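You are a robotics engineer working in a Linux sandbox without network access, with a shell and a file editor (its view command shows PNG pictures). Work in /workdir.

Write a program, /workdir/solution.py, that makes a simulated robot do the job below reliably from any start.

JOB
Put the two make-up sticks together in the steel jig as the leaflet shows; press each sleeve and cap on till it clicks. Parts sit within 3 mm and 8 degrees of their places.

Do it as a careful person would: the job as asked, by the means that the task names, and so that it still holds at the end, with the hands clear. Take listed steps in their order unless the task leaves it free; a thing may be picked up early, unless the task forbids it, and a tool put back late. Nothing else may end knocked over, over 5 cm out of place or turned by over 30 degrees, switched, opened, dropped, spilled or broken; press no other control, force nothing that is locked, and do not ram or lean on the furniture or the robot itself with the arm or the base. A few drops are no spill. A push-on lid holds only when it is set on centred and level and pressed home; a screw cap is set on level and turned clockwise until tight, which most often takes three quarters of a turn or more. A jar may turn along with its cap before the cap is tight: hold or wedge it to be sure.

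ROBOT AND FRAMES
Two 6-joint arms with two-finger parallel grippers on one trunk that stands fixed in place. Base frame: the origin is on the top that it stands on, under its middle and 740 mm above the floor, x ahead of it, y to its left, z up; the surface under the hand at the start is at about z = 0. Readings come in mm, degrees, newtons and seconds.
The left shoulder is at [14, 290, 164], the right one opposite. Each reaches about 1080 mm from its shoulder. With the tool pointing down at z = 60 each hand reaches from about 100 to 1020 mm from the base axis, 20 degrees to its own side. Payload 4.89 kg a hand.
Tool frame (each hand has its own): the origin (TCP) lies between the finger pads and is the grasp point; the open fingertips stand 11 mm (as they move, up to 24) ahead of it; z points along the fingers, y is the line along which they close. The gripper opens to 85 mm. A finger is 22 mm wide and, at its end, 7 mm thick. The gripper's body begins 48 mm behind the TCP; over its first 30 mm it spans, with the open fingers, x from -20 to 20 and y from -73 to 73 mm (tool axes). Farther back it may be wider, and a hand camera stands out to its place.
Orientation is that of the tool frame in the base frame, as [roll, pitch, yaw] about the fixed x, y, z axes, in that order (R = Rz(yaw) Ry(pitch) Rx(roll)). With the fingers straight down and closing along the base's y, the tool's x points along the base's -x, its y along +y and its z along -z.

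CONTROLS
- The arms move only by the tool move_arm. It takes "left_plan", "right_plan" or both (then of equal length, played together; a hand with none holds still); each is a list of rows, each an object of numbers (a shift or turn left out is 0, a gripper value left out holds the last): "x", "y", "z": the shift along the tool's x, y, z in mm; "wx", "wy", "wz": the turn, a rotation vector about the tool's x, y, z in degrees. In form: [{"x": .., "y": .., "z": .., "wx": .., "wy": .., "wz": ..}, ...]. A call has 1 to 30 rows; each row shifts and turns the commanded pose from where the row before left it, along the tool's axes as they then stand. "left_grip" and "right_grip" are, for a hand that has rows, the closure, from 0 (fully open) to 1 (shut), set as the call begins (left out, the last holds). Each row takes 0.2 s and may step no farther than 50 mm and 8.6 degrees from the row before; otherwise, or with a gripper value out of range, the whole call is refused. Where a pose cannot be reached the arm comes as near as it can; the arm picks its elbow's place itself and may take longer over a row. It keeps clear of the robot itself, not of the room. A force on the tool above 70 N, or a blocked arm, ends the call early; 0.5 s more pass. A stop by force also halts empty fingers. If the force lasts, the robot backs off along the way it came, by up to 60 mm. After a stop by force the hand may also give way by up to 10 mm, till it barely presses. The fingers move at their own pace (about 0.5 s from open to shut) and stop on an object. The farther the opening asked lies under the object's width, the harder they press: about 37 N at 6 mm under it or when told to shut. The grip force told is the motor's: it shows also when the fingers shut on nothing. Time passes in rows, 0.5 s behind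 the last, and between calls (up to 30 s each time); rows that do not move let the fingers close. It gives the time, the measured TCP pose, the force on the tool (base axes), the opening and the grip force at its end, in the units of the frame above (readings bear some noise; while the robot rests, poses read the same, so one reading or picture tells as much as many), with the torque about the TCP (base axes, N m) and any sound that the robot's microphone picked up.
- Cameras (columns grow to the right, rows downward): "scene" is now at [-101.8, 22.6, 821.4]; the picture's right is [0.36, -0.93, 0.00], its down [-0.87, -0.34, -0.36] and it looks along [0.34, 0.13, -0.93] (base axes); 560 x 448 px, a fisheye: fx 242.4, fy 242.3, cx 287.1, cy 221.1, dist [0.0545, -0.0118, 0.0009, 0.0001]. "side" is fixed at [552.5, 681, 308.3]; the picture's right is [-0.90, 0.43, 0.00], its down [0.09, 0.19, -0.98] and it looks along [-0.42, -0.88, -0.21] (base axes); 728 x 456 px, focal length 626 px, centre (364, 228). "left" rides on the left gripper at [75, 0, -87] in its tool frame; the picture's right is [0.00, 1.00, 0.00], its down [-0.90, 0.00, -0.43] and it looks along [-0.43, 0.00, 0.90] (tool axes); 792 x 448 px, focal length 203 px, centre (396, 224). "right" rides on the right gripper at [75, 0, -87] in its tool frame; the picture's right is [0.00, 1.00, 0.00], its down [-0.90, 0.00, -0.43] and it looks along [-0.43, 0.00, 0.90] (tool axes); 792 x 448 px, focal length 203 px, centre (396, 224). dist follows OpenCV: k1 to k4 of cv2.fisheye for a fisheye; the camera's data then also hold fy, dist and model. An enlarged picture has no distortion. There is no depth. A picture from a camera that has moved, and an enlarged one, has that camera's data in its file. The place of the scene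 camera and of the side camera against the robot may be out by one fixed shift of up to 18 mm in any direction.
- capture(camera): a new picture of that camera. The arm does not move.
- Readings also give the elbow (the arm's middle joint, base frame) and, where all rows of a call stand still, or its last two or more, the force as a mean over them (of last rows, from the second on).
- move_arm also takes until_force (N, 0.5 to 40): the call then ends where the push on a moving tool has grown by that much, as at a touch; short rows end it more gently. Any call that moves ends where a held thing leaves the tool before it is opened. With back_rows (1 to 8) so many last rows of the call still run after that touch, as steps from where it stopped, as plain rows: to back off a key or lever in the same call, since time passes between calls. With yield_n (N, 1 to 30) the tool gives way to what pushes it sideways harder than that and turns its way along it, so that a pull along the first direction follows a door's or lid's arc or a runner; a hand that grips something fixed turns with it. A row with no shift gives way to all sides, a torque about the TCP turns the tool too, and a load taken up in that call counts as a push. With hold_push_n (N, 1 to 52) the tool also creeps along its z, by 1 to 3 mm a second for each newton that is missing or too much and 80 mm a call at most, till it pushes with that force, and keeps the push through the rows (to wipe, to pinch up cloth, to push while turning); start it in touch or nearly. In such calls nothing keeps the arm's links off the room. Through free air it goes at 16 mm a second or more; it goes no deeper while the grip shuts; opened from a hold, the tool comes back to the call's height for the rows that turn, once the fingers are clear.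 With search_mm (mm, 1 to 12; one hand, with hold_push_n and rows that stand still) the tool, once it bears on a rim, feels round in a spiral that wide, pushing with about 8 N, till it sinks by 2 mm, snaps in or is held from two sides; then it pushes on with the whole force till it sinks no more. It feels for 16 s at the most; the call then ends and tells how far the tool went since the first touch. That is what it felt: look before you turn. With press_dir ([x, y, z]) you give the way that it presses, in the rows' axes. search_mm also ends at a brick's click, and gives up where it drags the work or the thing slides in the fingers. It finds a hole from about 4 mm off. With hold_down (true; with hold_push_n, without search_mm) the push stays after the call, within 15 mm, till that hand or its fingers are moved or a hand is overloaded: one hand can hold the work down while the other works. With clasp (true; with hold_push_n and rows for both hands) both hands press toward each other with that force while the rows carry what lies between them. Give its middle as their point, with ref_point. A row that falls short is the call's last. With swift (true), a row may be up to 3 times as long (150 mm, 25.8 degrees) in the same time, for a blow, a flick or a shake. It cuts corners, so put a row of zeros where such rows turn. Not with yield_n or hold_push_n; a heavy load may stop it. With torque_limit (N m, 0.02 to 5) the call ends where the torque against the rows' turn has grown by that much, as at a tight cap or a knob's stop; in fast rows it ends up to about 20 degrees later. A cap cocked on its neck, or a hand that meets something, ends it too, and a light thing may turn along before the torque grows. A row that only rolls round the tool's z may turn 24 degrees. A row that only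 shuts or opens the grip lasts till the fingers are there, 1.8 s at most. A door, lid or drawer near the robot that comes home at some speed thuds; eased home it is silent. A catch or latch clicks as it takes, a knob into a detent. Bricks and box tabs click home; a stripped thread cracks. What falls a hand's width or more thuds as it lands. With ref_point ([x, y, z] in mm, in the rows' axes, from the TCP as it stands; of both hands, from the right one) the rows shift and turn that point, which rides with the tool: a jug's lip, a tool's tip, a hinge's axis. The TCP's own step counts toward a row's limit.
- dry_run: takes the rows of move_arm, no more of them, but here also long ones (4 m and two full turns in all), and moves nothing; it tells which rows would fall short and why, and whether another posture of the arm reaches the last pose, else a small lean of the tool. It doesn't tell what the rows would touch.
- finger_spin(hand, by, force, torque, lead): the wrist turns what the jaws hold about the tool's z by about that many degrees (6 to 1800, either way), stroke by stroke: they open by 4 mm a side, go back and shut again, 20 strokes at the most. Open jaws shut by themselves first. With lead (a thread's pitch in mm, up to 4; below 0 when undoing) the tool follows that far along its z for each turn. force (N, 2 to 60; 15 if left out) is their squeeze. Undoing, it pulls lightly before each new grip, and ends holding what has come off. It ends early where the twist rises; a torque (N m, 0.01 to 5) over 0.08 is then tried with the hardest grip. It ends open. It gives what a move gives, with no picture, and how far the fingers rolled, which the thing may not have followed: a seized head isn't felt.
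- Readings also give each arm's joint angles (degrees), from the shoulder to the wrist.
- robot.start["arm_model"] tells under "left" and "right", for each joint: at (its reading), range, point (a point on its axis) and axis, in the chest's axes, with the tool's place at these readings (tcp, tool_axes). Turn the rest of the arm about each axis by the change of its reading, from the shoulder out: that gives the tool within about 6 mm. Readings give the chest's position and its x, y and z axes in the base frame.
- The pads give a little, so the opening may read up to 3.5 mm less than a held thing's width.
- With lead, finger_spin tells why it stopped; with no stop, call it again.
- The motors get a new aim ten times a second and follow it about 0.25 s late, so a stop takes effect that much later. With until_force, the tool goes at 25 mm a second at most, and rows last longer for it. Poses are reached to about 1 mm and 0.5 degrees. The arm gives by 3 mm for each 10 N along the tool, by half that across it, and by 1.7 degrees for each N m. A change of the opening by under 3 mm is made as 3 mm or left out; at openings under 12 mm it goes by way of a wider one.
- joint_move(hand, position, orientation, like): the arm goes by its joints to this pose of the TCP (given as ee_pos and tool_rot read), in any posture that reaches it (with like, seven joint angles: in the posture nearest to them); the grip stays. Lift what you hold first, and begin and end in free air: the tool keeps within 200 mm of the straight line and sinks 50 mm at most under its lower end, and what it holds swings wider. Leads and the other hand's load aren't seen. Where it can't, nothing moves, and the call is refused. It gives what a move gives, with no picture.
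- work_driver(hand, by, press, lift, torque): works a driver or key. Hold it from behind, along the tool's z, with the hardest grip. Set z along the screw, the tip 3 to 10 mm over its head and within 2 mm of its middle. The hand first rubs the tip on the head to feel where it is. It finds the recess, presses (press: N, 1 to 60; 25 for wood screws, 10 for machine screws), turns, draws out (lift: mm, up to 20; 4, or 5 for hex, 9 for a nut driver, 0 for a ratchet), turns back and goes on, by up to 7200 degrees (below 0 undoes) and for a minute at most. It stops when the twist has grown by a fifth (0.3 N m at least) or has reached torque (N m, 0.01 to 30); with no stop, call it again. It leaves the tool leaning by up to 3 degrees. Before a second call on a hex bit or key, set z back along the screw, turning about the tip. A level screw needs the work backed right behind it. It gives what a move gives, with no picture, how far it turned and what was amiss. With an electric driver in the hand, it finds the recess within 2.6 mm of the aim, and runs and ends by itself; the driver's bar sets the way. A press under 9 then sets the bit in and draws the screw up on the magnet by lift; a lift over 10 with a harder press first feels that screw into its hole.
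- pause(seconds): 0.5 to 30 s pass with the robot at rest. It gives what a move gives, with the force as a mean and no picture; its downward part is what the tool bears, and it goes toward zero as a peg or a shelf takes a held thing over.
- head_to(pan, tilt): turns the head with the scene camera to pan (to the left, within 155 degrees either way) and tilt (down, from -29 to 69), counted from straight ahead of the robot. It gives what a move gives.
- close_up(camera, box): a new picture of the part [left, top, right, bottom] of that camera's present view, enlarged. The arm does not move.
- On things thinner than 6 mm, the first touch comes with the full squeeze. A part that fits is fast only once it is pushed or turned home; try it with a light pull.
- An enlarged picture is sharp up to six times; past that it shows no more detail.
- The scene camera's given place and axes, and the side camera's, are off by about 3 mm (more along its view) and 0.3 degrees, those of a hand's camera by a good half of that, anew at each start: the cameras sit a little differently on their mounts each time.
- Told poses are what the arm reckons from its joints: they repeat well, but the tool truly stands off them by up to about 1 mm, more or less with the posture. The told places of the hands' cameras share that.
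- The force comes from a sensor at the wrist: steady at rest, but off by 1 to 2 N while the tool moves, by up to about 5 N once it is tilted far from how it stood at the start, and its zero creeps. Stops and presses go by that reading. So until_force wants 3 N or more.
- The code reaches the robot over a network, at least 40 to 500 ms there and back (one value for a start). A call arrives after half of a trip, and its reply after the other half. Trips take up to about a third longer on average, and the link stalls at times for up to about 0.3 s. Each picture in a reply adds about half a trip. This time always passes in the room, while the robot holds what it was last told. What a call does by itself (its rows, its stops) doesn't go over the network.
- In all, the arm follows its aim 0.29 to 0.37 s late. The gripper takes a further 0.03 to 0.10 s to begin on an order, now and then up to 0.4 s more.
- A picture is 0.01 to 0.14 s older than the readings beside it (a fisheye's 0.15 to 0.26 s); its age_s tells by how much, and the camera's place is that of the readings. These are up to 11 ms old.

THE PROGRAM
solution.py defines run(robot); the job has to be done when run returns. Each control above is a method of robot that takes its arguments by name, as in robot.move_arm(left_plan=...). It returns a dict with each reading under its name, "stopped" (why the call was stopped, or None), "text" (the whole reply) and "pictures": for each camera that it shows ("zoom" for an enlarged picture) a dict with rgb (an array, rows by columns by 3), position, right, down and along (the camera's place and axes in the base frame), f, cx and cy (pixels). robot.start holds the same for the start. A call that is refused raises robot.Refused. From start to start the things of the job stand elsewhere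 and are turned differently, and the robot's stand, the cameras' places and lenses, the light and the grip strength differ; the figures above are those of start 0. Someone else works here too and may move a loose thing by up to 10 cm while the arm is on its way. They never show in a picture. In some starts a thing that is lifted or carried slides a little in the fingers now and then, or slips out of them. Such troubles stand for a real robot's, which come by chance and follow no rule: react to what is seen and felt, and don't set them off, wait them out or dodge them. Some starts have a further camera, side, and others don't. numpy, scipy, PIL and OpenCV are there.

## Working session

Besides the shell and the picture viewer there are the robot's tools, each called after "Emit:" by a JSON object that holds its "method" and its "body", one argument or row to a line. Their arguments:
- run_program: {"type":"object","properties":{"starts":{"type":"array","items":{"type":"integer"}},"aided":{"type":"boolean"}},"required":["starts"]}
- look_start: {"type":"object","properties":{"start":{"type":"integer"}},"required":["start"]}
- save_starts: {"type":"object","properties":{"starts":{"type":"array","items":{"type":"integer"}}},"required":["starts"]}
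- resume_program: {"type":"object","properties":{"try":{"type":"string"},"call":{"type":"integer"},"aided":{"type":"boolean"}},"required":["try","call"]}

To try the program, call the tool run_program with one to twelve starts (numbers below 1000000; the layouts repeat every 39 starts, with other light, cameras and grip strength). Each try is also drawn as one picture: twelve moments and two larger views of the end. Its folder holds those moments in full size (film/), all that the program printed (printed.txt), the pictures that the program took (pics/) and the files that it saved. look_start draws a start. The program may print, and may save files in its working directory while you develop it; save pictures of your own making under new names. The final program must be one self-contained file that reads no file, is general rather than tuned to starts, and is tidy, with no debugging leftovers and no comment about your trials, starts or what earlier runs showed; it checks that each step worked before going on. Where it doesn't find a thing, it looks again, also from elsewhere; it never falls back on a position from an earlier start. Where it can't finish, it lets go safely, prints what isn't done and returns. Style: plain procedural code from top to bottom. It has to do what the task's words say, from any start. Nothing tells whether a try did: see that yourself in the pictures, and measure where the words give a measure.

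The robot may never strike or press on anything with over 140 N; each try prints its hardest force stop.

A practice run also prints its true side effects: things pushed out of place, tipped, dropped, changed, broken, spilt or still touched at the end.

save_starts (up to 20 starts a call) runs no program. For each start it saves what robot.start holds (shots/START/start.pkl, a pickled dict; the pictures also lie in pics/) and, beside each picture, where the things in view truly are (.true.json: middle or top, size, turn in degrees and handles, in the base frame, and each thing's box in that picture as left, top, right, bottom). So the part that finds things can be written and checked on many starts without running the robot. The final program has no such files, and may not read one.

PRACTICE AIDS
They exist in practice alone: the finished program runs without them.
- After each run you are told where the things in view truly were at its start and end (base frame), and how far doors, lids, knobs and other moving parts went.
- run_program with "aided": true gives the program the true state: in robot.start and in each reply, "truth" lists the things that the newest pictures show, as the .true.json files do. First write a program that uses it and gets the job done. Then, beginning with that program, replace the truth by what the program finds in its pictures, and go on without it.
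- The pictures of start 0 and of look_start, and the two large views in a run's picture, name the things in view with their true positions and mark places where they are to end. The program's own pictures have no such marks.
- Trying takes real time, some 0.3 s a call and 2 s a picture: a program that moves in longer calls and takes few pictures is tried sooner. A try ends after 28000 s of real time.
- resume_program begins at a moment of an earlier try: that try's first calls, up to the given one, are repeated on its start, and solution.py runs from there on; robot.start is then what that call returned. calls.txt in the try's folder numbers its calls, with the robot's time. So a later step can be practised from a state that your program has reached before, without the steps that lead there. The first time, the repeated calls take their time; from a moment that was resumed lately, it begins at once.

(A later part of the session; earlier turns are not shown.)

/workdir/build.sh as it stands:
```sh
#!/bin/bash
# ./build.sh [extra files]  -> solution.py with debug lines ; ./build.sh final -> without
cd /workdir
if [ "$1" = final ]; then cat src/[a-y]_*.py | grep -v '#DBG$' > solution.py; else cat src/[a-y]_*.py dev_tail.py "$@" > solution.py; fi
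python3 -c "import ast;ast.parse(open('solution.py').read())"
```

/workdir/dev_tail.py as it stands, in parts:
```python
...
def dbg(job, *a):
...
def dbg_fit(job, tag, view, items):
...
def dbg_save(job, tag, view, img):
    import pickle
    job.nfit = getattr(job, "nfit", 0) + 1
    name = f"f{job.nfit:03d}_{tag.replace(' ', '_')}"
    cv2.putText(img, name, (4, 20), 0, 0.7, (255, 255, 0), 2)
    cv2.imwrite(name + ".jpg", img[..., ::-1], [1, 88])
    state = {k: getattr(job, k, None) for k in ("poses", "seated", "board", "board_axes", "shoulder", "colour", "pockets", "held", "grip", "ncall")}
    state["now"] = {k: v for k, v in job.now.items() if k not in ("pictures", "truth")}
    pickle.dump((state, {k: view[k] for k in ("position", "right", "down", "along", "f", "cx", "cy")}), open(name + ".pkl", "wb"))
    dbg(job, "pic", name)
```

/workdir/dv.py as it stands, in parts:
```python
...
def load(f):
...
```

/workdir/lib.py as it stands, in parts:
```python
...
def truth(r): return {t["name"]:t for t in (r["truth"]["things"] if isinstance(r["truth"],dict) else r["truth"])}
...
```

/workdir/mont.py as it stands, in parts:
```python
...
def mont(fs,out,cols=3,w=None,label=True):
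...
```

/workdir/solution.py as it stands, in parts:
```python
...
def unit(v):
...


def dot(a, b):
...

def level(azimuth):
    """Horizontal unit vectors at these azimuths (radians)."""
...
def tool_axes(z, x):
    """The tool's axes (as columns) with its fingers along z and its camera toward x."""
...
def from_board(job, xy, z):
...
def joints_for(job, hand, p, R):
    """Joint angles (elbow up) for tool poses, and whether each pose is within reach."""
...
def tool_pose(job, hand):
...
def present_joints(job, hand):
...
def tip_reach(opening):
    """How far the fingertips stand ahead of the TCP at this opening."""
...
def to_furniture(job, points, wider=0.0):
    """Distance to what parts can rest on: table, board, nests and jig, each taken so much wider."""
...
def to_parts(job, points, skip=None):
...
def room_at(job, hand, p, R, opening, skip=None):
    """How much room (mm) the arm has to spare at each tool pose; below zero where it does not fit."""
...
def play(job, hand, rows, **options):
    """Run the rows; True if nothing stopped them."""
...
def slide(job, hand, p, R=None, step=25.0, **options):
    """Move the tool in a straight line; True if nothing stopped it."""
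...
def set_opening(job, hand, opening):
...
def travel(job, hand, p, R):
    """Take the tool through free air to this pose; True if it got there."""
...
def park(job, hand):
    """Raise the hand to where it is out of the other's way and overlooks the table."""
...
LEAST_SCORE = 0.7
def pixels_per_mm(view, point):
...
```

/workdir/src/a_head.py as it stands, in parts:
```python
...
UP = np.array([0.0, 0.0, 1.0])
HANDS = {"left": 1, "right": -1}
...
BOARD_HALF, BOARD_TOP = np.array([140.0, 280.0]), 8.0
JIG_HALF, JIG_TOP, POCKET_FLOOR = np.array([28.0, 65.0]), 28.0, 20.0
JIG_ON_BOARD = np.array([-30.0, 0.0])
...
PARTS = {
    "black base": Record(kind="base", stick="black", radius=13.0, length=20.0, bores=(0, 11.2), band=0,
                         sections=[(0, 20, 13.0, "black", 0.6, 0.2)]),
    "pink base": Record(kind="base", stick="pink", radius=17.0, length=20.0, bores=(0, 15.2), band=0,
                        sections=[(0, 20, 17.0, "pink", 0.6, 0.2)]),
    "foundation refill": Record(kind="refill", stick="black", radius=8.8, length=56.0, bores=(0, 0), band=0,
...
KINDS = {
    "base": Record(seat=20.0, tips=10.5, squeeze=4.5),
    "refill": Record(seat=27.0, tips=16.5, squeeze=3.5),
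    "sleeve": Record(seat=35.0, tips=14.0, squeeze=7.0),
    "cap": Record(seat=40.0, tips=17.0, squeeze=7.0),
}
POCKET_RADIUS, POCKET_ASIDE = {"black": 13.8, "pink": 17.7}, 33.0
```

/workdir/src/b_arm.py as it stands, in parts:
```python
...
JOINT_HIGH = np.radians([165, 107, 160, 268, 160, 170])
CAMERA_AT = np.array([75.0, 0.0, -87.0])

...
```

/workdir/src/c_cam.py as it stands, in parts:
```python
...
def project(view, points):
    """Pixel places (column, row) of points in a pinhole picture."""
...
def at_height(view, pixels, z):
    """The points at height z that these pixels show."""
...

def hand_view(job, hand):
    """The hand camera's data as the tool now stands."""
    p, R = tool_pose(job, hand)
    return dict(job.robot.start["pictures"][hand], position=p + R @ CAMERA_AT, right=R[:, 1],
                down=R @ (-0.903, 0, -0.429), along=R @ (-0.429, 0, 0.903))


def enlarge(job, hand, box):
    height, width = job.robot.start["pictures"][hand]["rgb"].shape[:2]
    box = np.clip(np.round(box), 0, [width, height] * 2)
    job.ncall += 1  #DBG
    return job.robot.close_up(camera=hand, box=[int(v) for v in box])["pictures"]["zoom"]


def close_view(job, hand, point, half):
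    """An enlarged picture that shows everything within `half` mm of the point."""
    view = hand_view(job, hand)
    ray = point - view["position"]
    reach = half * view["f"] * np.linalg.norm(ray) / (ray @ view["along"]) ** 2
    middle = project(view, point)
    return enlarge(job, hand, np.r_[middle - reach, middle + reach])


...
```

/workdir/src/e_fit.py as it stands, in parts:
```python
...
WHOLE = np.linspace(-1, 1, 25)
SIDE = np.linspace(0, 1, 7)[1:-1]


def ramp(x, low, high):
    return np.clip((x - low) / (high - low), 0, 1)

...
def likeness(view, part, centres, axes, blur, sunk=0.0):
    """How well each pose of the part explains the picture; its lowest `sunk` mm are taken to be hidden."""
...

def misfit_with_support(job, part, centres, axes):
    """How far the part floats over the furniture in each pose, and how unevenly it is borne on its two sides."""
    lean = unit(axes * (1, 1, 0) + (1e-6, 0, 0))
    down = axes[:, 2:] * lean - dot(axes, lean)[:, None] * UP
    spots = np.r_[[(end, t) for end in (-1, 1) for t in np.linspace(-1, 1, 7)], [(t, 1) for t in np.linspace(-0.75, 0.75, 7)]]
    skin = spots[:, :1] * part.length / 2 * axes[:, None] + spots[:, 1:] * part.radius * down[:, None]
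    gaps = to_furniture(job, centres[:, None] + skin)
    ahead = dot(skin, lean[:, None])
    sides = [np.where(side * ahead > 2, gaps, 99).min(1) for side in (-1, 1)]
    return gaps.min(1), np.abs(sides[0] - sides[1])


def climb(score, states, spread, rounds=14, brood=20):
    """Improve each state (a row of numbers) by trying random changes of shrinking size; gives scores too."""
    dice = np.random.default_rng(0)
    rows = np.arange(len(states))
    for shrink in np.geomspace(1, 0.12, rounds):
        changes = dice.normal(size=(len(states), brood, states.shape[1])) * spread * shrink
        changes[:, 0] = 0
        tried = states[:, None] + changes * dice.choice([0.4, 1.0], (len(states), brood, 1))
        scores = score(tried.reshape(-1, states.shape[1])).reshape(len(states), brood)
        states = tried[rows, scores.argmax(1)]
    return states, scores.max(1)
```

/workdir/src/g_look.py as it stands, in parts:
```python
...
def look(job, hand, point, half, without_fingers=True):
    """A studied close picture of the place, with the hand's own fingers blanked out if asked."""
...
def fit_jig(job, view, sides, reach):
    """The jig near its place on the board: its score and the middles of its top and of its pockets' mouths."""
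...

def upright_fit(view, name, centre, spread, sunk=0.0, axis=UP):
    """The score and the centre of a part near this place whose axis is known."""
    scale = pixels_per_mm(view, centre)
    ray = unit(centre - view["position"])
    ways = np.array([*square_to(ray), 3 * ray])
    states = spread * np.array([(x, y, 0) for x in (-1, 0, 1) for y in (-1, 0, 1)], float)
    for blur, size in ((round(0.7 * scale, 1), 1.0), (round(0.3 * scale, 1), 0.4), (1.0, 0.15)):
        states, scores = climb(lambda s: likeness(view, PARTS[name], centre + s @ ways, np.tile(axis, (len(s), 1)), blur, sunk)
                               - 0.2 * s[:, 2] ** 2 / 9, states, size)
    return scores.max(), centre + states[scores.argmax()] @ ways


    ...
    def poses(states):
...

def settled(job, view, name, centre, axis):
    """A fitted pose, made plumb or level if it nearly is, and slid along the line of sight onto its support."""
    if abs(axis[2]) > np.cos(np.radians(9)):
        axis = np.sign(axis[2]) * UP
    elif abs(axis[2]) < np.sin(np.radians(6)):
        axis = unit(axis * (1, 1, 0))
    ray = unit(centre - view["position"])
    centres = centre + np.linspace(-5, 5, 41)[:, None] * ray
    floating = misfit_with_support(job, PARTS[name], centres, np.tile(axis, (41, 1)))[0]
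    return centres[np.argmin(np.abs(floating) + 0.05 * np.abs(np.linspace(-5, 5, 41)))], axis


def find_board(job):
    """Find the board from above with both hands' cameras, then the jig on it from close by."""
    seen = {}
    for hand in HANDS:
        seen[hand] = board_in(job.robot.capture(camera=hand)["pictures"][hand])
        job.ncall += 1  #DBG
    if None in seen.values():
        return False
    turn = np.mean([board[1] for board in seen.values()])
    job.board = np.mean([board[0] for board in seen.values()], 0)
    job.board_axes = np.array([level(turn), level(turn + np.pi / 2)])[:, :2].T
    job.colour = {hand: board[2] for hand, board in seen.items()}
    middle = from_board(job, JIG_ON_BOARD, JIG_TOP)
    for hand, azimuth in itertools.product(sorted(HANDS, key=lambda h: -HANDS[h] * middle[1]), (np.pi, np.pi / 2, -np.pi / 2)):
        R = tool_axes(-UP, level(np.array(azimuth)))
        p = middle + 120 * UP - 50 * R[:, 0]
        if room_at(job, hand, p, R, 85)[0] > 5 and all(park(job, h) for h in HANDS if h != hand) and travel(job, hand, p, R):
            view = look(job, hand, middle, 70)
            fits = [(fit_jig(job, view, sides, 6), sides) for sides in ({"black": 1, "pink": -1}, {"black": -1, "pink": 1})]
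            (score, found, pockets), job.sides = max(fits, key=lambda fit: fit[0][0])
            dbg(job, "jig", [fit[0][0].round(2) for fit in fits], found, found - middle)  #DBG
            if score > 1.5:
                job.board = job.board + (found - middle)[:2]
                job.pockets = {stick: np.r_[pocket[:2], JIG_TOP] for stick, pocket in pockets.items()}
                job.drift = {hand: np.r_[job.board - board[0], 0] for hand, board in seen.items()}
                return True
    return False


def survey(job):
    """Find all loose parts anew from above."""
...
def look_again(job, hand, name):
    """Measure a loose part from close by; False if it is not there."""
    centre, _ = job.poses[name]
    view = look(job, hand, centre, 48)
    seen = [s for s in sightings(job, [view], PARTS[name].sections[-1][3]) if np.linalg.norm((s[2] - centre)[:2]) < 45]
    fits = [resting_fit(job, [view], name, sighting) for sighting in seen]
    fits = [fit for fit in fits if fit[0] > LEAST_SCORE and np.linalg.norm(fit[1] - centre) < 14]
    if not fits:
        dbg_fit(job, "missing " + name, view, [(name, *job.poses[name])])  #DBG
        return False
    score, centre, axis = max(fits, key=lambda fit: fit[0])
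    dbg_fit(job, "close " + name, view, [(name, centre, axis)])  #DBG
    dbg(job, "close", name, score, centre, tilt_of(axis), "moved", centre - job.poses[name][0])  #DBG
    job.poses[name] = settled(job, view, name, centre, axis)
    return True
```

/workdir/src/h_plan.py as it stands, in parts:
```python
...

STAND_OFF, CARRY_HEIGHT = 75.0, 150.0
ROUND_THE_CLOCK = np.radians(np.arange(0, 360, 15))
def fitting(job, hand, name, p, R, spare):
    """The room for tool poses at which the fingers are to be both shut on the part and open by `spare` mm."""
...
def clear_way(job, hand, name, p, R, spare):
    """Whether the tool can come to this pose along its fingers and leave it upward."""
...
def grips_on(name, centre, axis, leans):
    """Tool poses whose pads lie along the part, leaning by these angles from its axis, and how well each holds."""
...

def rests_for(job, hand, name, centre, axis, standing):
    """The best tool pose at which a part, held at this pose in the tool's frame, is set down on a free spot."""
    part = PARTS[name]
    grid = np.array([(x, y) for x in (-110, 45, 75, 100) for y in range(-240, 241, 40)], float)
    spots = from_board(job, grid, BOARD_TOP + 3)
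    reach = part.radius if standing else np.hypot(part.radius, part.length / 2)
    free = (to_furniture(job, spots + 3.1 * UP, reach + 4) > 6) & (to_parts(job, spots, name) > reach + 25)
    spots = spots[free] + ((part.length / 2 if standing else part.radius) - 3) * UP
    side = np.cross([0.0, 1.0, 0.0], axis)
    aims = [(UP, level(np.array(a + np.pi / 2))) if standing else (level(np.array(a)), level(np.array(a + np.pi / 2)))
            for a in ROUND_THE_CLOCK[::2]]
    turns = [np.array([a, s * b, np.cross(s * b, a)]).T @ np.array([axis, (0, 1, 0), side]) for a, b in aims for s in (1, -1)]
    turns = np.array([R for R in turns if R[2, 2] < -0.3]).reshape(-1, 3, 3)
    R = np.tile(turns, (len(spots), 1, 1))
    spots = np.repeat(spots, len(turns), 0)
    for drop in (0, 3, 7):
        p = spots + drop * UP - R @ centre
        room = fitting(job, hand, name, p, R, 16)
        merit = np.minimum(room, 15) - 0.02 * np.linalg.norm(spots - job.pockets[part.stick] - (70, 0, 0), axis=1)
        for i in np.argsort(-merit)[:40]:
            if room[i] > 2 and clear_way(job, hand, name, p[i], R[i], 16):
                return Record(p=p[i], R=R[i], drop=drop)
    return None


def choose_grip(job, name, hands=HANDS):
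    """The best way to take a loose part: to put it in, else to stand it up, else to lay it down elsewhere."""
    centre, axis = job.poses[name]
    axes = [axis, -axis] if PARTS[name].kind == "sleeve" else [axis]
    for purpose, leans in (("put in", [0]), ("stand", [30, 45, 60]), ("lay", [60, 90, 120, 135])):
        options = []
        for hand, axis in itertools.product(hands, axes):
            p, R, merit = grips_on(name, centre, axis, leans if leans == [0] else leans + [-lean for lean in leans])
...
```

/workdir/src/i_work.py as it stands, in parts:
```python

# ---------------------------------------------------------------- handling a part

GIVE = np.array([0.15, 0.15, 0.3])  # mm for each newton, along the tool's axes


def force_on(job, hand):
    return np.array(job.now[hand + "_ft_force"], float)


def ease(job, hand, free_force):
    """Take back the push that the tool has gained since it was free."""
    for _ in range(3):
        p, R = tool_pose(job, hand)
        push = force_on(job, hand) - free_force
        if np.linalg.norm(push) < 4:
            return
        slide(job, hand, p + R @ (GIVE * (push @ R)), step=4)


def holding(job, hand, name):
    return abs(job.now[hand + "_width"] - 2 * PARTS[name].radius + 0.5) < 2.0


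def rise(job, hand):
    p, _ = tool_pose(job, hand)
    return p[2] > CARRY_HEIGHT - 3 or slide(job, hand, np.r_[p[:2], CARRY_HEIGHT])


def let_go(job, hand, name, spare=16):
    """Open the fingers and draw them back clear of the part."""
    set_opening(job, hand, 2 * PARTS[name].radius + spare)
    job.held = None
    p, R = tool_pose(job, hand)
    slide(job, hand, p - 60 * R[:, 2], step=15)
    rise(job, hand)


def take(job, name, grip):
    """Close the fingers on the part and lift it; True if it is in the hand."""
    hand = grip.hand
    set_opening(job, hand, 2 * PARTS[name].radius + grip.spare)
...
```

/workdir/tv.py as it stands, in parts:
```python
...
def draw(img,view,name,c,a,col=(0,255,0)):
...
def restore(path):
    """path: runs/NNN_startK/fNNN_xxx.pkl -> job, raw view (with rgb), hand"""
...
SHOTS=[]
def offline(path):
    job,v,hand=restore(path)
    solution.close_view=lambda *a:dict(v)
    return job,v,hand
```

```bash
cd /workdir && python3 - <<'E'
import re
def sub(path, old, new):
    s=open(path).read(); assert s.count(old)==1,(path,old,s.count(old)); open(path,'w').write(s.replace(old,new))
def between(path, a, b, new):
    s=open(path).read(); i=s.index(a); j=s.index(b,i) if b else len(s); open(path,'w').write(s[:i]+new+s[j:])

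# support model: whole rims
between('src/e_fit.py','def misfit_with_support','def climb','''def misfit_with_support(job, part, centres, axes):
    """How far the part floats over the furniture in each pose, and how unevenly it is borne on its two sides."""
    lean = unit(axes * (1, 1, 0) + (1e-6, 0, 0))
    down = axes[:, 2:] * lean - dot(axes, lean)[:, None] * UP
    ways = np.stack([part.length / 2 * axes, part.radius * down, part.radius * np.cross(UP, lean)], 1)
    skin = SKIN @ ways
    gaps = to_furniture(job, centres[:, None] + skin)
    ahead = dot(skin, lean[:, None])
    sides = [np.where(side * ahead > 2, gaps, 99).min(1) for side in (-1, 1)]
    return gaps.min(1), np.abs(sides[0] - sides[1])


''')
sub('src/e_fit.py','SIDE = np.linspace(0, 1, 7)[1:-1]\n','''SIDE = np.linspace(0, 1, 7)[1:-1]
SKIN = np.array([(end, t, 0) for end in (-1, 1) for t in np.linspace(-1, 1, 7)]  # along, down and across a part
                + [(end, t, s * np.sqrt(1 - t * t)) for end in (-1, 1) for t in (-0.7, 0, 0.7) for s in (-1, 1)]
                + [(t, 1, 0) for t in np.linspace(-0.75, 0.75, 7)])
''')

between('src/g_look.py','def upright_fit','def settled','''def upright_fit(view, name, centre, ways, sunk=0.0):
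    """The score and the centre of an upright part that may be shifted by as much as two vectors, either way."""
    scale = pixels_per_mm(view, centre)
    reach = np.linalg.norm(ways, axis=1)

    def score(states, blur_mm):
        axes = np.tile(UP, (len(states), 1))
        return likeness(view, PARTS[name], centre + states @ unit(ways), axes, max(round(blur_mm * scale, 1), 1.0), sunk)

    states = np.array(list(itertools.product(*(np.arange(-r, r + 0.1) for r in reach))))
    states = states[np.argsort(-score(states, 0.6))[:12]]
    for blur_mm, size in ((0.3, 0.5), (0.15, 0.2)):
        states, scores = climb(lambda s: score(s, blur_mm), states, size, rounds=8)
    return scores.max(), centre + states[scores.argmax()] @ unit(ways)


''')
sub('src/g_look.py','''    job.poses[name] = settled(job, view, name, centre, axis)
    return True
''','''    centre, axis = settled(job, view, name, centre, axis)
    if axis[2] == 1:
        centre = upright_fit(view, name, centre, 2 * np.eye(3)[:2])[1]
    dbg(job, "  settled", centre, axis, truth(job, name))  #DBG
    job.poses[name] = centre, axis
    return True
''')
sub('src/c_cam.py','''    return job.robot.close_up(camera=hand, box=[int(v) for v in box])["pictures"]["zoom"]
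''','''    reply = job.robot.close_up(camera=hand, box=[int(v) for v in box])
    job.truth = reply.get("truth", [])  #DBG
    return reply["pictures"]["zoom"]
''')
sub('src/h_plan.py','STAND_OFF, CARRY_HEIGHT = 75.0, 150.0','STAND_OFF, CARRY_HEIGHT = 75.0, 160.0')
between('src/h_plan.py','def choose_grip',None,'''def stands_firmly(job, name):
    """Whether the part stands right way up with all of its foot on one level."""
    centre, axis = job.poses[name]
    rim = centre - PARTS[name].length / 2 * UP + (PARTS[name].radius + 2) * level(ROUND_THE_CLOCK)
    return axis[2] == 1 and np.ptp(to_furniture(job, rim + UP)) < 0.5


def choose_grip(job, name):
    """The best way to take a loose part: to put it in, else to stand it up, else to lay it down elsewhere."""
    centre, axis = job.poses[name]
    axes = [axis, -axis] if PARTS[name].kind == "sleeve" else [axis]
    first = "put in" if stands_firmly(job, name) else "stand"
    for purpose, leans in ((first, [0]), ("stand", [30, 45, 60]), ("lay", [60, 90, 120, 135])):
        options = []
        for hand, axis in itertools.product(HANDS, axes):
            p, R, merit = grips_on(name, centre, axis, leans if leans == [0] else leans + [-lean for lean in leans])
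            merit = merit + HANDS[hand] * centre[1] / 150 + job.dice.normal(0, 0.1 + job.tries, len(p))
            merit += 1.5 * (hand == job.hand)
            merit -= 1.5 * np.abs(joints_for(job, hand, p, R)[0][:, 5] - present_joints(job, hand)[5]) / np.pi
            for spare in (16, 9):
                room = fitting(job, hand, name, p, R, spare)
                options += [(merit[i] + min(room[i], 8) + spare / 4, hand, p[i], R[i], spare, axis)
                            for i in np.flatnonzero(room > 0)]
        for _, hand, p, R, spare, axis in sorted(options, key=lambda option: -option[0])[:40]:
            grip = Record(purpose=purpose, hand=hand, p=p, R=R, spare=spare, centre=(centre - p) @ R, axis=axis @ R)
            if clear_way(job, hand, name, p, R, spare) and (purpose == "put in" or rest_for(job, name, grip)):
                return grip
    return None
''')
between('src/h_plan.py','def rests_for','def stands_firmly','''def rest_for(job, name, grip):
    """The best tool pose at which a part in this grip is stood or laid on a free spot of the board, or None."""
    part, standing = PARTS[name], grip.purpose != "lay"
    grid = np.array([(x, y) for x in (-110, 45, 75, 100) for y in range(-240, 241, 40)], float)
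    spots = from_board(job, grid, BOARD_TOP + 3)
    reach = part.radius if standing else np.hypot(part.radius, part.length / 2)
    free = (to_furniture(job, spots + 3.1 * UP, reach + 4) > 6) & (to_parts(job, spots, name) > reach + 25)
    spots = spots[free] + ((part.length / 2 if standing else part.radius) - 3) * UP
    held = np.array([grip.axis, (0, 1, 0), np.cross([0.0, 1.0, 0.0], grip.axis)])
    aims = [(UP if standing else level(a), level(a + np.pi / 2)) for a in ROUND_THE_CLOCK[::2]]
    turns = [np.array([a, s * b, np.cross(s * b, a)]).T @ held for a, b in aims for s in (1, -1)]
    turns = np.array([R for R in turns if R[2, 2] < -0.3]).reshape(-1, 3, 3)
    R = np.tile(turns, (len(spots), 1, 1))
    spots = np.repeat(spots, len(turns), 0)
    p = spots - R @ grip.centre
    room = fitting(job, grip.hand, name, p, R, 16)
    merit = np.minimum(room, 15) - 0.02 * np.linalg.norm(spots - job.pockets[part.stick] - (70, 0, 0), axis=1)
    for i in np.argsort(-merit)[:40]:
        if room[i] > 2 and clear_way(job, grip.hand, name, p[i], R[i], 16):
            return p[i], R[i]
    return None


''')
open('src/i_work.py','w').write('''

# ---------------------------------------------------------------- handling a part

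GIVE = np.array([0.15, 0.15, 0.3])  # mm for each newton, along the tool's axes


def force_on(job, hand):
    return np.array(job.now[hand + "_ft_force"], float)


def ease(job, hand, free_force):
    """Take back the push that the tool has gained since it was free."""
    for _ in range(3):
        p, R = tool_pose(job, hand)
        push = force_on(job, hand) - free_force
        if np.linalg.norm(push) < 4:
            return
        slide(job, hand, p + R @ (GIVE * (push @ R)), step=4)


def holding(job, hand, name):
    return abs(job.now[hand + "_width"] - 2 * PARTS[name].radius) < 1.6


def squeeze(job, hand, name):
    """Close the fingers on the part; True if it is between them."""
    set_opening(job, hand, 2 * PARTS[name].radius - KINDS[PARTS[name].kind].squeeze)
    play(job, hand, [{}])
    return holding(job, hand, name)


def rise(job, hand):
    p, _ = tool_pose(job, hand)
    return p[2] > CARRY_HEIGHT - 3 or slide(job, hand, np.r_[p[:2], CARRY_HEIGHT])


def let_go(job, hand, name, spare=16):
    """Open the fingers and draw them back clear of the part."""
    set_opening(job, hand, 2 * PARTS[name].radius + spare)
    job.held = None
    p, R = tool_pose(job, hand)
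    slide(job, hand, p - 60 * R[:, 2], step=15)
    rise(job, hand)


def take(job, name, grip):
    """Close the fingers on the part and lift it; True if it is in the hand."""
    hand = grip.hand
    set_opening(job, hand, 2 * PARTS[name].radius + grip.spare)
    free_force = force_on(job, hand)
    if not slide(job, hand, grip.p, grip.R, step=5, until_force=6):
        ease(job, hand, free_force)
    p, R = tool_pose(job, hand)
    dbg(job, "take", name, grip.purpose, hand, "short", np.linalg.norm(p - grip.p), "spare", grip.spare, "tool z", grip.R[:, 2], "x", grip.R[:, 0])  #DBG
    if np.linalg.norm(p - grip.p) > 4 or not squeeze(job, hand, name):
        dbg(job, "FAIL take", name, job.now[hand + "_width"])  #DBG
        let_go(job, hand, name, grip.spare)
        return False
    dbg(job, "  width", job.now[hand + "_width"], "grip", job.now[hand + "_gripper_force"], "F", force_on(job, hand) - free_force)  #DBG
    centre, axis = grip.p + grip.R @ grip.centre, grip.R @ grip.axis
    grip.centre, grip.axis = ((centre - p) @ R) * (1, 0, 1), unit((axis @ R) * (1, 0, 1))
    job.held = name
    del job.poses[name]
    return rise(job, hand) and holding(job, hand, name)


def lower_to_touch(job, hand, p, R, step, force):
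    """Lower the tool toward this pose till it bears on something; True if it does."""
    free_force = force_on(job, hand)
    touched = not slide(job, hand, p, R, step=step, until_force=force)
    ease(job, hand, free_force)
    return touched


def set_down(job, name, grip):
    """Stand or lay the held part on a free spot of the board; True if it is there."""
    hand, rest = grip.hand, rest_for(job, name, grip)
    if rest is None:
        return False
    p, R = rest
    if not (travel(job, hand, np.r_[p[:2], CARRY_HEIGHT], R) and slide(job, hand, p + 28 * UP, R, step=15)):
        return False
    lower_to_touch(job, hand, p - 8 * UP, R, 1.5, 4)
    dbg(job, "set down", name, "at", tool_pose(job, hand)[0] - p)  #DBG
    if not holding(job, hand, name):
        return False
    job.poses[name] = p + R @ grip.centre, UP if grip.purpose != "lay" else unit((R @ grip.axis) * (1, 1, 0))
    let_go(job, hand, name)
    return True


def empty_the_hand(job):
    """Put down whatever is still held, over the board in front of the jig if the hand can get there."""
    name, hand = job.held, job.hand
    if name and holding(job, hand, name):
        dbg(job, "FAIL still holding", name)  #DBG
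        rise(job, hand)
        travel(job, hand, from_board(job, (80, 40 * HANDS[hand]), CARRY_HEIGHT), tool_axes(-UP, [-1.0, 0, 0]))
        lower_to_touch(job, hand, tool_pose(job, hand)[0] * (1, 1, 0), None, 3, 5)
        let_go(job, hand, name)
    job.held = None
    rise(job, hand)


# ---------------------------------------------------------------- putting a part in


def stack_of(job, stick):
    return [name for name in job.seated if PARTS[name].stick == stick]


def top_of(job, stick):
    """The height of the highest thing at this stick's pocket."""
    return max([JIG_TOP] + [KINDS[PARTS[name].kind].seat + PARTS[name].length for name in stack_of(job, stick)])


def tool_height(name, foot):
    """The height of the TCP when the part is held for putting in with its foot at this height."""
    part = PARTS[name]
    return foot + KINDS[part.kind].tips + tip_reach(2 * part.radius)


def look_at_stack(job, hand, stick):
    """Where the newest part of this stick stands, or its empty pocket; None if it is not seen there."""
    pocket, below = job.pockets[stick], stack_of(job, stick)
    if below:
        under, centre = PARTS[below[-1]], job.poses[below[-1]][0]
        view = look(job, hand, centre + 5 * UP, 38)
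        sunk = (JIG_TOP if under.kind == "base" else KINDS["cap"].seat) - KINDS[under.kind].seat
        score, seat = upright_fit(view, below[-1], centre, 6 * np.eye(3)[:2], sunk)
        dbg_fit(job, "stack " + below[-1], view, [(below[-1], seat, UP)])  #DBG
    else:
        score, _, pockets = fit_jig(job, look(job, hand, pocket, 45), job.sides, 2)
        seat = at_height(hand_view(job, hand), project(hand_view(job, hand), pockets[stick]), JIG_TOP)
    dbg(job, "stack", below[-1:], hand, score, (seat - pocket)[:2], [truth(job, n) for n in below[-1:]])  #DBG
    return np.r_[seat[:2], top_of(job, stick)] if score > LEAST_SCORE else None


def aim_at_seat(job, hand, name):
    """Measure where the part is to go, with the empty hand turned as it will be when it brings the part.

    Seat and part are then seen along the same rays, so that the camera's errors cancel.
    Gives the seat's place and the tool's axes, or None.
    """
    part = PARTS[name]
    pocket, top = job.pockets[part.stick], top_of(job, part.stick)
    inward = unit(from_board(job, JIG_ON_BOARD, JIG_TOP) - pocket)
    heights = (CARRY_HEIGHT, top + STAND_OFF, tool_height(name, top), tool_height(name, KINDS[part.kind].seat))
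    places = np.array([(*pocket[:2], z) for z in heights])
    for turn in np.radians([0, 180, 30, -30, 150, -150, 60, -60, 120, -120, 90, -90]):
        R = tool_axes(-UP, Rotation.from_rotvec(turn * UP).apply(inward))
        if room_at(job, hand, places, [R] * 4, 2 * part.radius + 16).min() < 2:
            continue
        set_opening(job, hand, 70)
        if rise(job, hand) and travel(job, hand, places[0], R) and slide(job, hand, places[1], R):
            seat = look_at_stack(job, hand, part.stick)
            if seat is not None and rise(job, hand):
                return seat, R
    return None


def foot_in_hand(job, name, grip):
    """Where the foot of the upright part is in the tool's frame, after any slide between the pads."""
    part, (p, R) = PARTS[name], tool_pose(job, grip.hand)
    centre = p + R @ grip.centre - 8 * UP
    view = look(job, grip.hand, centre, part.length / 2 + 16, without_fingers=False)
    score, centre = upright_fit(view, name, centre, np.array([3 * R[:, 1], 16 * UP]))
    dbg_fit(job, "held " + name, view, [(name, centre, UP)])  #DBG
    dbg(job, "held", name, score, "shift", (centre - p) @ R - grip.centre, "true", truth(job, name, p, R), "grip", grip.centre)  #DBG
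    return (centre - part.length / 2 * UP - p) @ R


def lower_in(job, hand, name, at_rim, R):
    """Lower the held part from where its foot is level with the rim to its seat; gives how much is still to go."""
    part = PARTS[name]
    goal = at_rim - (top_of(job, part.stick) - KINDS[part.kind].seat) * UP
    if slide(job, hand, at_rim - 5 * UP, R, step=1.0, until_force=4):
        slide(job, hand, goal - 5 * UP, R, step=1.5, until_force=6)
    dbg(job, "  down", tool_pose(job, hand)[0] - goal, "rim at", (at_rim - goal)[2])  #DBG
    if tool_pose(job, hand)[0][2] - goal[2] > 4 and holding(job, hand, name) and not clicked(job):
        play(job, hand, [{}, {}], hold_push_n=10, search_mm=3)
        dbg(job, "  search", tool_pose(job, hand)[0] - goal)  #DBG
    return tool_pose(job, hand)[0][2] - goal[2]


def clicked(job):
    return any("snap" in line for line in job.heard)


def press(job, hand, pushes, free_force):
    """Push harder and harder till there is a click, then ease off; True if there was one."""
    for push in pushes:
        if not clicked(job):
            z = tool_pose(job, hand)[0]  #DBG
            play(job, hand, [{}] * 6, hold_push_n=push)
            dbg(job, "  press", push, "moved", tool_pose(job, hand)[0] - z, "F", force_on(job, hand) - free_force, "w", job.now[hand + "_width"])  #DBG
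    ease(job, hand, free_force)
    return clicked(job)


def press_from_above(job, name, grip, free_force):
    """Let go of the sleeve or cap and press it on with the fingertips; takes it again if it does not click."""
    hand, part = grip.hand, PARTS[name]
    p, R = tool_pose(job, hand)
    opening = PRESS_OPENING[name]
    on_top = np.r_[(p + grip.centre[0] * R[:, 0])[:2], KINDS[part.kind].seat + part.length + tip_reach(opening)]
    set_opening(job, hand, 2 * part.radius + 16)
    slide(job, hand, on_top + 12 * UP, R, step=15)
    set_opening(job, hand, opening)
    slide(job, hand, on_top - 3 * UP, R, step=1.0, until_force=5)
    dbg(job, "  tips on top", tool_pose(job, hand)[0] - on_top, "w", job.now[hand + "_width"])  #DBG
    if job.now["stopped"] and tool_pose(job, hand)[0][2] < on_top[2] + 3.5:
        press(job, hand, (20, 30, 40, 52), free_force)
    slide(job, hand, on_top + 12 * UP, R, step=5)
    if not clicked(job):
        set_opening(job, hand, 2 * part.radius + 16)
        slide(job, hand, p, R, step=5, until_force=6)
        squeeze(job, hand, name)
    return clicked(job)


def put_in(job, name, grip, seat, R):
    """Bring the held part to its seat and put it in; True if it sits there."""
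    hand, part = grip.hand, PARTS[name]
    if not travel(job, hand, np.r_[seat[:2], CARRY_HEIGHT], R):
        return False
    at_rim = seat - R @ foot_in_hand(job, name, grip)
    if not slide(job, hand, at_rim + 7 * UP, R, step=5, until_force=8):
        return False
    job.heard, free_force = [], force_on(job, hand)
    done = lower_in(job, hand, name, at_rim, R) < 4 and holding(job, hand, name)
    if part.kind in ("sleeve", "cap"):
        done = clicked(job) or (done and (press(job, hand, GRIP_PUSHES, free_force) or press_from_above(job, name, grip, free_force)))
    ease(job, hand, free_force)
    dbg(job, "put in" if done else "FAIL put in", name)  #DBG
    if not done:
        return False
    job.seated.append(name)
    job.poses[name] = np.r_[job.pockets[part.stick][:2], KINDS[part.kind].seat + part.length / 2], UP
    let_go(job, hand, name)
    set_opening(job, hand, 70)
    if look_at_stack(job, hand, part.stick) is None and not clicked(job):
        dbg(job, "FAIL not seen in place", name)  #DBG
        job.seated.remove(name)
        del job.poses[name]
    return name in job.seated


def refitted(job, name, grip):
    """The same grip on the part as it is now seen, if that still fits."""
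    centre, axis = job.poses[name]
    before = grip.R @ grip.axis
    if PARTS[name].kind == "sleeve" and axis @ before < 0:
        axis = -axis
    if axis @ before < np.cos(np.radians(15)) or (grip.purpose == "put in") != stands_firmly(job, name):
        return None
    R = Rotation.from_rotvec(np.cross(before, axis)).as_matrix() @ grip.R
    p = centre - R @ grip.centre
    if fitting(job, grip.hand, name, p[None], R[None], grip.spare)[0] > 0:
        return Record(**dict(vars(grip), p=p, R=R))
    return None


def come_close(job, name):
    """Choose a grip, go near and look again till the grip fits what is seen there; gives the grip or None."""
    grip = choose_grip(job, name)
    for _ in range(4):
        if grip is None or not all(park(job, other) for other in HANDS if other != grip.hand):
            dbg(job, "FAIL no grip or no park", name, grip is None)  #DBG
            return None
        hand = job.hand = grip.hand
        if grip.purpose == "put in" and not job.seats.get(hand):
            job.seats[hand] = aim_at_seat(job, hand, name)
            if job.seats[hand] is None:
                dbg(job, "FAIL no seat", name)  #DBG
                return None
        set_opening(job, hand, 60)
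        if not travel(job, hand, grip.p - STAND_OFF * grip.R[:, 2], grip.R) or not look_again(job, hand, name):
            dbg(job, "FAIL no way or not there", name)  #DBG
            return None
        near = grip
        grip = refitted(job, name, grip) or choose_grip(job, name)
        if (grip and (grip.hand, grip.purpose) == (hand, near.purpose) and np.trace(grip.R.T @ near.R) > 2.9
                and np.linalg.norm(grip.p - near.p) < 12):
            return grip if slide(job, hand, grip.p - 45 * grip.R[:, 2], grip.R) else None
    dbg(job, "FAIL grip does not settle", name)  #DBG
    return None


def fetch_and_put_in(job, name):
    """One go at a part, from wherever it lies to its seat; True if it is seated."""
    job.seats = {}
    for _ in range(4):
        grip = come_close(job, name) if name in job.poses else None
        if grip is None or not take(job, name, grip):
            return False
        if grip.purpose == "put in" and put_in(job, name, grip, *job.seats[grip.hand]):
            return True
        if not (holding(job, grip.hand, name) and rise(job, grip.hand) and set_down(job, name, grip)):
            return False
    return False


def run(robot):
    start = robot.start
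    job = Record(robot=robot, now=start, heard=[], poses={}, seated=[], held=None, hand=None, tries=0,
                 dice=np.random.default_rng(0), board=np.array([300.0, 0.0]), board_axes=np.eye(2),
                 shoulder={hand: np.add(start["chest position"], start["arm_model"][hand]["point"][0]) for hand in HANDS})
    for hand in HANDS:
        slide(job, hand, np.r_[tool_pose(job, hand)[0][:2], 400.0], step=40)
    if not (all([park(job, hand) for hand in HANDS]) and find_board(job)):
        print("Not done: the jig was not found.")
        return
    for name in PARTS:
        for job.tries in range(6):
            if job.tries or name not in job.poses:
                survey(job)
            if fetch_and_put_in(job, name):
                break
            dbg(job, "RETRY", name)  #DBG
            empty_the_hand(job)
        else:
            print("Not done:", ", ".join(name for name in PARTS if name not in job.seated))
            break
    for hand in HANDS:
        park(job, hand)
''')
sub('src/a_head.py','POCKET_RADIUS, POCKET_ASIDE','''PRESS_OPENING = {"slim sleeve": 19.2, "wide sleeve": 26.8, "black cap": 12.0, "pink cap": 16.0}
GRIP_PUSHES = (6,)
POCKET_RADIUS, POCKET_ASIDE''')
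sub('src/g_look.py','''            view = look(job, hand, middle, 70)''','''            job.hand = hand
            view = look(job, hand, middle, 70)''')
open('dev_tail.py','a').write('''def truth(job, name, p=None, R=None):
    a, b = name.split()
    for t in getattr(job, "truth", []):
        if a in t["name"] and b in t["name"]:
            c = np.array(t["centre"])
            return (c.tolist() if p is None else ((c - p) @ R).round(1).tolist()), t["tilt"]
''')
sub('dev_tail.py','"held", "grip", "ncall")','"held", "hand", "truth", "sides", "drift", "ncall")')
E
./build.sh && python3 -m pyflakes solution.py 2>&1 | head; python3 -c "import solution"
```

```text
python3.13: No module named pyflakes
```

```bash
cd /workdir && cat > t10.py <<'E'
from tv import *
import sys
out=[]
for f in sorted(glob.glob('runs/012_start*/f*held*.pkl')):
    job,v,hand=offline(f)
    g=job.grip
    if g.purpose!='put in' or abs(g.axis[2]+1)>1e-3: continue
    t=time.time(); print(f[5:-4],end=' ')
    foot_in_hand(job,job.held,g); 
    cv2.imwrite(f'/tmp/h{len(out):02d}.jpg',SHOTS[-1][...,::-1]); out.append(f'/tmp/h{len(out):02d}.jpg')
print(time.time()-t)
mont('/tmp/m.png',5,384,out)
E
grep -n "def mont" -A3 mont.py; python3 t10.py
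```

```text
3:def mont(fs,out,cols=3,w=None,label=True):
4-    ims=[Image.open(f).convert('RGB') if isinstance(f,str) else Image.fromarray(f) for f in fs]
5-    if w: ims=[i.resize((w,int(i.height*w/i.width)),Image.LANCZOS) for i in ims]
6-    W=max(i.width for i in ims);H=max(i.height for i in ims)
012_start0/f008_held_black_base     held black base 0.7071196430160839 shift [ 0.02 -0.61 -4.6 ] true None grip [ 0.2 -0.  25.1]
012_start0/f009_held_black_base     held black base 0.8502924353959996 shift [-0.    0.74 -2.58] true None grip [ 2.81  0.12 16.63]
012_start0/f012_held_black_base     held black base 0.91482761470572 shift [ 0.   -0.11 -0.16] true None grip [ 0.44  0.   24.59]
012_start0/f021_held_pink_base     held pink base 0.7134764259973544 shift [-0.    0.27 -1.67] true None grip [-0.01  0.   23.52]
012_start0/f026_held_foundation_refill     held foundation refill 0.8547437883237871 shift [ 0.    1.12 -1.29] true None grip [ 0.79 -0.   13.28]
012_start0/f031_held_blush_refill     held blush refill 1.6940259722776851 shift [ 0.03  0.15 15.02] true None grip [ 0.08 -0.   17.46]
012_start0/f038_held_slim_sleeve     held slim sleeve 1.1538496004361267 shift [-0.    1.49  0.68] true None grip [-0.25 -0.   16.41]
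012_start0/f043_held_wide_sleeve     held wide sleeve 1.0868984868811817 shift [-0.01  0.52  4.19] true None grip [ 0.1  -0.   20.23]
012_start0/f051_held_black_cap     held black cap 0.8200878241610661 shift [0.   1.15 0.69] true None grip [ 0.38 -0.   16.02]
012_start0/f060_held_pink_cap     held pink cap 1.0159264872855527 shift [ 0.   -0.19 -1.61] true None grip [-0.22  0.   19.7 ]
012_start1/f007_held_black_base     held black base 0.9438441764848551 shift [0.01 1.3  2.16] true None grip [ 0.36  0.   24.89]
012_start1/f012_held_pink_base     held pink base 0.6782655246853616 shift [ 0.03 -0.04 -4.81] true None grip [ 0.52 -0.   24.57]
012_start1/f017_held_foundation_refill     held foundation refill 0.7743318093655154 shift [0.01 1.27 1.96] true None grip [-0.06  0.   13.47]
012_start1/f028_held_foundation_refill     held foundation refill 0.8113683682867782 shift [0.   1.41 2.62] true None grip [ 0.08 -0.   12.82]
012_start1/f033_held_blush_refill     held blush refill 1.4117892648121788 shift [-0.01  0.13 -3.  ] true None grip [ 0.08  0.   17.17]
012_start1/f051_held_slim_sleeve     held slim sleeve 1.2281731845848674 shift [-0.01  1.54  1.66] true None grip [-0.87  0.   16.55]
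012_start1/f052_held_slim_sleeve     held slim sleeve 0.31667436650144654 shift [-0.    1.34 -7.56] true None grip [-1.04  1.38 18.5 ]
0.12633085250854492Traceback (most recent call last):
  File "/workdir/t10.py", line 12, in <module>
    mont('/tmp/m.png',5,384,out)
    ~~~~^^^^^^^^^^^^^^^^^^^^^^^^
  File "/workdir/mont.py", line 4, in mont
    ims=[Image.open(f).convert('RGB') if isinstance(f,str) else Image.fromarray(f) for f in fs]
         ~~~~~~~~~~^^^
    fp = builtins.open(filename, "rb")
IsADirectoryError: [Errno 21] Is a directory: '/'
```

```bash
cd /workdir && cat > t11.py <<'E'
from tv import *
for f in sorted(glob.glob('runs/012_start1/f*.pkl'))[:34]:
    if 'survey' in f: continue
    job,v,hand=restore(f)
    p,R=tool_pose(job,hand)
    print(f[16:-4].ljust(34),hand,(v['position']-p)@R, v['along']@R*100, v['right']@R*100)
E
python3 t11.py; cat runs/012_start1/pics/044_zoom.json; grep -n "" runs/012_start1/calls.txt | sed -n 42,46p
```

```text
f001_jig                           right [ 75.45  -1.25 -86.83] [-42.93   0.1   90.32] [  0.17 100.    -0.03]
f002_jig                           right [ 75.45  -1.25 -86.83] [-42.93   0.1   90.32] [  0.17 100.    -0.03]
f005_jig                           left [ 75.35   0.97 -86.84] [-42.89  -0.11  90.33] [  0.11 100.     0.16]
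f006_close_black_base              left [ 74.82  -1.05 -87.46] [-43.     0.23  90.29] [  0.34 100.    -0.1 ]
f007_held_black_base               left [ 75.5    0.45 -86.96] [-43.04  -0.03  90.27] [ -0.03 100.     0.04]
f010_jig                           right [ 74.1   -0.64 -87.  ] [-42.98   0.15  90.3 ] [  0.22 100.    -0.06]
f011_close_pink_base               right [ 75.2   -0.53 -87.2 ] [-42.95  -0.17  90.3 ] [ -0.02 100.     0.18]
f012_held_pink_base                right [ 73.71  -0.24 -87.29] [-43.07   0.16  90.24] [  0.16 100.    -0.1 ]
f015_seat_foundation_refill        left [ 75.45   0.32 -87.83] [-42.9    0.    90.34] [  0.07 100.     0.02]
f016_close_foundation_refill       left [ 74.68  -0.87 -87.43] [-43.07   0.18  90.25] [  0.34 100.01  -0.04]
f017_held_foundation_refill        left [ 75.8    0.25 -86.87] [-43.04   0.02  90.26] [ -0.03 100.    -0.05]
f018_held_foundation_refill        left [ 75.65   0.94 -87.08] [-42.99  -0.03  90.28] [  0.05 100.     0.07]
f019_held_foundation_refill        left [ 74.54  -0.56 -87.15] [-43.13   0.16  90.22] [  0.32 100.    -0.02]
f020_close_foundation_refill       left [ 74.88  -0.32 -87.4 ] [-43.01  -0.02  90.28] [ -0.06 100.    -0.01]
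f023_close_foundation_refill       left [ 75.85   0.1  -86.84] [-43.18  -0.13  90.2 ] [ -0.   100.01   0.14]
f024_held_foundation_refill        left [ 75.     0.28 -87.74] [-42.86   0.23  90.35] [ 0.11 99.99 -0.2 ]
f025_held_foundation_refill        left [ 75.47  -0.56 -87.5 ] [-43.04  -0.03  90.27] [  0.03 100.     0.04]
f026_seat_foundation_refill        left [ 75.5    0.57 -87.36] [-42.87  -0.1   90.35] [  0.11 100.     0.16]
f027_close_foundation_refill       left [ 75.31  -0.51 -87.14] [-43.11   0.12  90.23] [  0.19 100.    -0.04]
f028_held_foundation_refill        left [ 75.85   0.45 -87.13] [-43.07  -0.01  90.25] [  0.06 100.     0.04]
f031_seat_blush_refill             right [ 74.1   -0.34 -87.3 ] [-43.     0.13  90.28] [  0.04 100.    -0.12]
f032_close_blush_refill            right [ 76.13  -0.26 -87.07] [-43.16  -0.09  90.21] [ -0.09 100.     0.06]
f033_held_blush_refill             right [ 73.95  -0.23 -87.23] [-43.02   0.14  90.28] [  0.17 100.    -0.08]
42:42 107.8 s move_arm
43:43 111.2 s move_arm
44:44 111.5 s close_up
45:45 113.5 s move_arm
46:46 114.8 s move_armcat: runs/012_start1/pics/044_zoom.json: No such file or directory
```

```bash
cd /workdir && cat > t11.py <<'E'
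from tv import *
A=[]
for k in range(39):
    st=pickle.load(open(f'shots/{k}/start.pkl','rb')); job=Record(now=st)
    for h in HANDS:
        p,R=tool_pose(job,h); v=st['pictures'][h]
        A.append(np.r_[(np.array(v['position'])-p)@R, np.array(v['along'])@R*100, np.array(v['right'])@R*100, v['f'],v['cx'],v['cy']])
A=np.array(A); print(A.mean(0)); print(A.std(0)); print(A.min(0)); print(A.max(0))
E
python3 t11.py
```

```text
[ 75.15   0.04 -87.18 -43.03  -0.01  90.27   0.01 100.     0.02 202.6  396.   224.  ]
[0.54 0.49 0.15 0.08 0.09 0.04 0.1  0.   0.08 0.   0.   0.  ]
[ 74.    -1.   -87.5  -43.22  -0.33  90.18  -0.2  100.    -0.17 202.6  396.   224.  ]
[ 76.2    1.02 -86.8  -42.86   0.16  90.35   0.2  100.     0.26 202.6  396.   224.  ]
```

```bash
cd /workdir && python3 - <<'E'
exec(open('/dev/stdin').read()) if False else None
E
cat > ed.py <<'E'
def sub(path, old, new):
    path='/workdir/'+path
    s=open(path).read(); assert s.count(old)==1,(path,old,s.count(old)); open(path,'w').write(s.replace(old,new))
def between(path, a, b, new):
    path='/workdir/'+path
    s=open(path).read(); i=s.index(a); j=s.index(b,i+1) if b else len(s); open(path,'w').write(s[:i]+new+s[j:])
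E
python3 - <<'E'
from ed import *
between('src/c_cam.py','def hand_view','def close_view','''def on_hand(job, hand, picture):
    """A hand camera's picture, placed by the tool's pose so that what it shows is known relative to the tool."""
    p, R = tool_pose(job, hand)
    return dict(picture, position=p + R @ CAMERA_AT, right=R[:, 1], down=R @ np.cross(CAMERA_ALONG, (0, 1, 0)),
                along=R @ CAMERA_ALONG)


def hand_view(job, hand):
    return on_hand(job, hand, job.robot.start["pictures"][hand])


def enlarge(job, hand, box):
    height, width = job.robot.start["pictures"][hand]["rgb"].shape[:2]
    box = np.clip(np.round(box), 0, [width, height] * 2)
    job.ncall += 1  #DBG
    reply = job.robot.close_up(camera=hand, box=[int(v) for v in box])
    job.truth = reply.get("truth", [])  #DBG
    return on_hand(job, hand, reply["pictures"]["zoom"])


''')
sub('src/b_arm.py','CAMERA_AT = np.array([75.0, 0.0, -87.0])','CAMERA_AT, CAMERA_ALONG = np.array([75.0, 0.0, -87.2]), np.array([-0.4303, 0.0, 0.9027])')
sub('tv.py',"    solution.close_view=lambda *a:dict(v)","    v=on_hand(job,hand,v)\n    solution.close_view=lambda *a:dict(v)")
E
./build.sh; cat > t10.py <<'E'
from tv import *
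import sys
out=[]
solution.dbg=lambda *a:None
for run in sorted(glob.glob('runs/012_start*')):
  fs=sorted(glob.glob(run+'/f*.pkl'))
  for i,f in enumerate(fs):
    if 'held' not in f or 'close' not in fs[i-1]: continue
    job,v,hand=offline(f); g=job.grip; name=job.held
    if g.purpose!='put in' or abs(g.axis[2]+1)>1e-3: continue
    job0,v0,_=offline(fs[i-1]); look_again(job0,hand,name); c=job0.poses[name][0]
    x0=((c-g.p)@g.R)[0]
    job,v,hand=offline(f); p,R=tool_pose(job,hand)
    view=look(job,hand,None,None,False)
    cen=p+R@(g.centre*(0,0,1)+(x0,0,0))
    best=[]
    for dx in np.arange(-3,3.1,0.5):
        s,cc=upright_fit(view,name,cen+dx*R[:,0]-8*UP,np.array([3*R[:,1],16*UP])); best.append((s,dx,cc))
    s,dx,cc=max(best,key=lambda b:b[0]); s0,_,c0=best[6]
    print(f[5:-4].ljust(45),hand.ljust(5),'fixed x: %.2f'%s0,((c0-cen)@R)[1:],' free: %.2f'%s,(cc-cen)@R)
    img=v['rgb'].copy(); draw(img,v,name,c0,UP); out.append(img)
mont(out,'/tmp/m.png',5,384,False)
E
python3 t10.py
```

```text
012_start0/f008_held_black_base               right fixed x: 0.85 [-0.06 -8.44]  free: 0.87 [-1.48 -0.21 -5.6 ]
012_start0/f012_held_black_base               right fixed x: 0.92 [-0.1  -0.33]  free: 0.92 [ 0.   -0.1  -0.33]
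012_start0/f021_held_pink_base                right fixed x: 1.42 [-0.06 -0.02]  free: 1.42 [ 0.   -0.06 -0.02]
012_start0/f026_held_foundation_refill        left  fixed x: 0.81 [ 1.02 -0.18]  free: 0.96 [ 3.01  0.88 -2.63]
012_start0/f031_held_blush_refill             right fixed x: 1.48 [-0.01 17.6 ]  free: 1.74 [ 1.03 -0.01 16.36]
012_start0/f038_held_slim_sleeve              left  fixed x: 1.12 [ 0.81 -0.66]  free: 1.18 [-0.5   0.81 -0.16]
012_start0/f043_held_wide_sleeve              left  fixed x: 0.92 [0.94 3.02]  free: 1.54 [-3.01  0.93  6.  ]
012_start0/f051_held_black_cap                left  fixed x: 0.88 [0.77 0.45]  free: 1.27 [ 1.    0.87 -0.48]
012_start0/f060_held_pink_cap                 right fixed x: 1.38 [-0.03 -0.18]  free: 1.47 [ 0.5  -0.01 -0.76]
012_start1/f007_held_black_base               left  fixed x: 0.96 [0.99 1.19]  free: 0.96 [0.   0.99 1.19]
012_start1/f012_held_pink_base                right fixed x: 1.32 [-0.01  0.11]  free: 1.32 [-0.   -0.01  0.11]
012_start1/f017_held_foundation_refill        left  fixed x: 0.82 [0.97 0.47]  free: 0.96 [ 1.5   0.95 -0.88]
012_start1/f028_held_foundation_refill        left  fixed x: 0.83 [0.92 2.11]  free: 0.95 [2.   0.83 0.22]
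012_start1/f033_held_blush_refill             right fixed x: 1.30 [ 0.1  -1.04]  free: 1.55 [ 1.    0.13 -1.98]
012_start1/f051_held_slim_sleeve              left  fixed x: 0.99 [ 1.01 -0.01]  free: 1.22 [-1.51  0.99  1.51]
```

```bash
cd /workdir && cat >> t10.py <<'E'
mont([out[i][:,200:600] for i in (3,4,6,7,11,12,13,14)],'/tmp/m.png',4,500,False)
E
python3 t10.py >/dev/null
```

```text
(no output)
```

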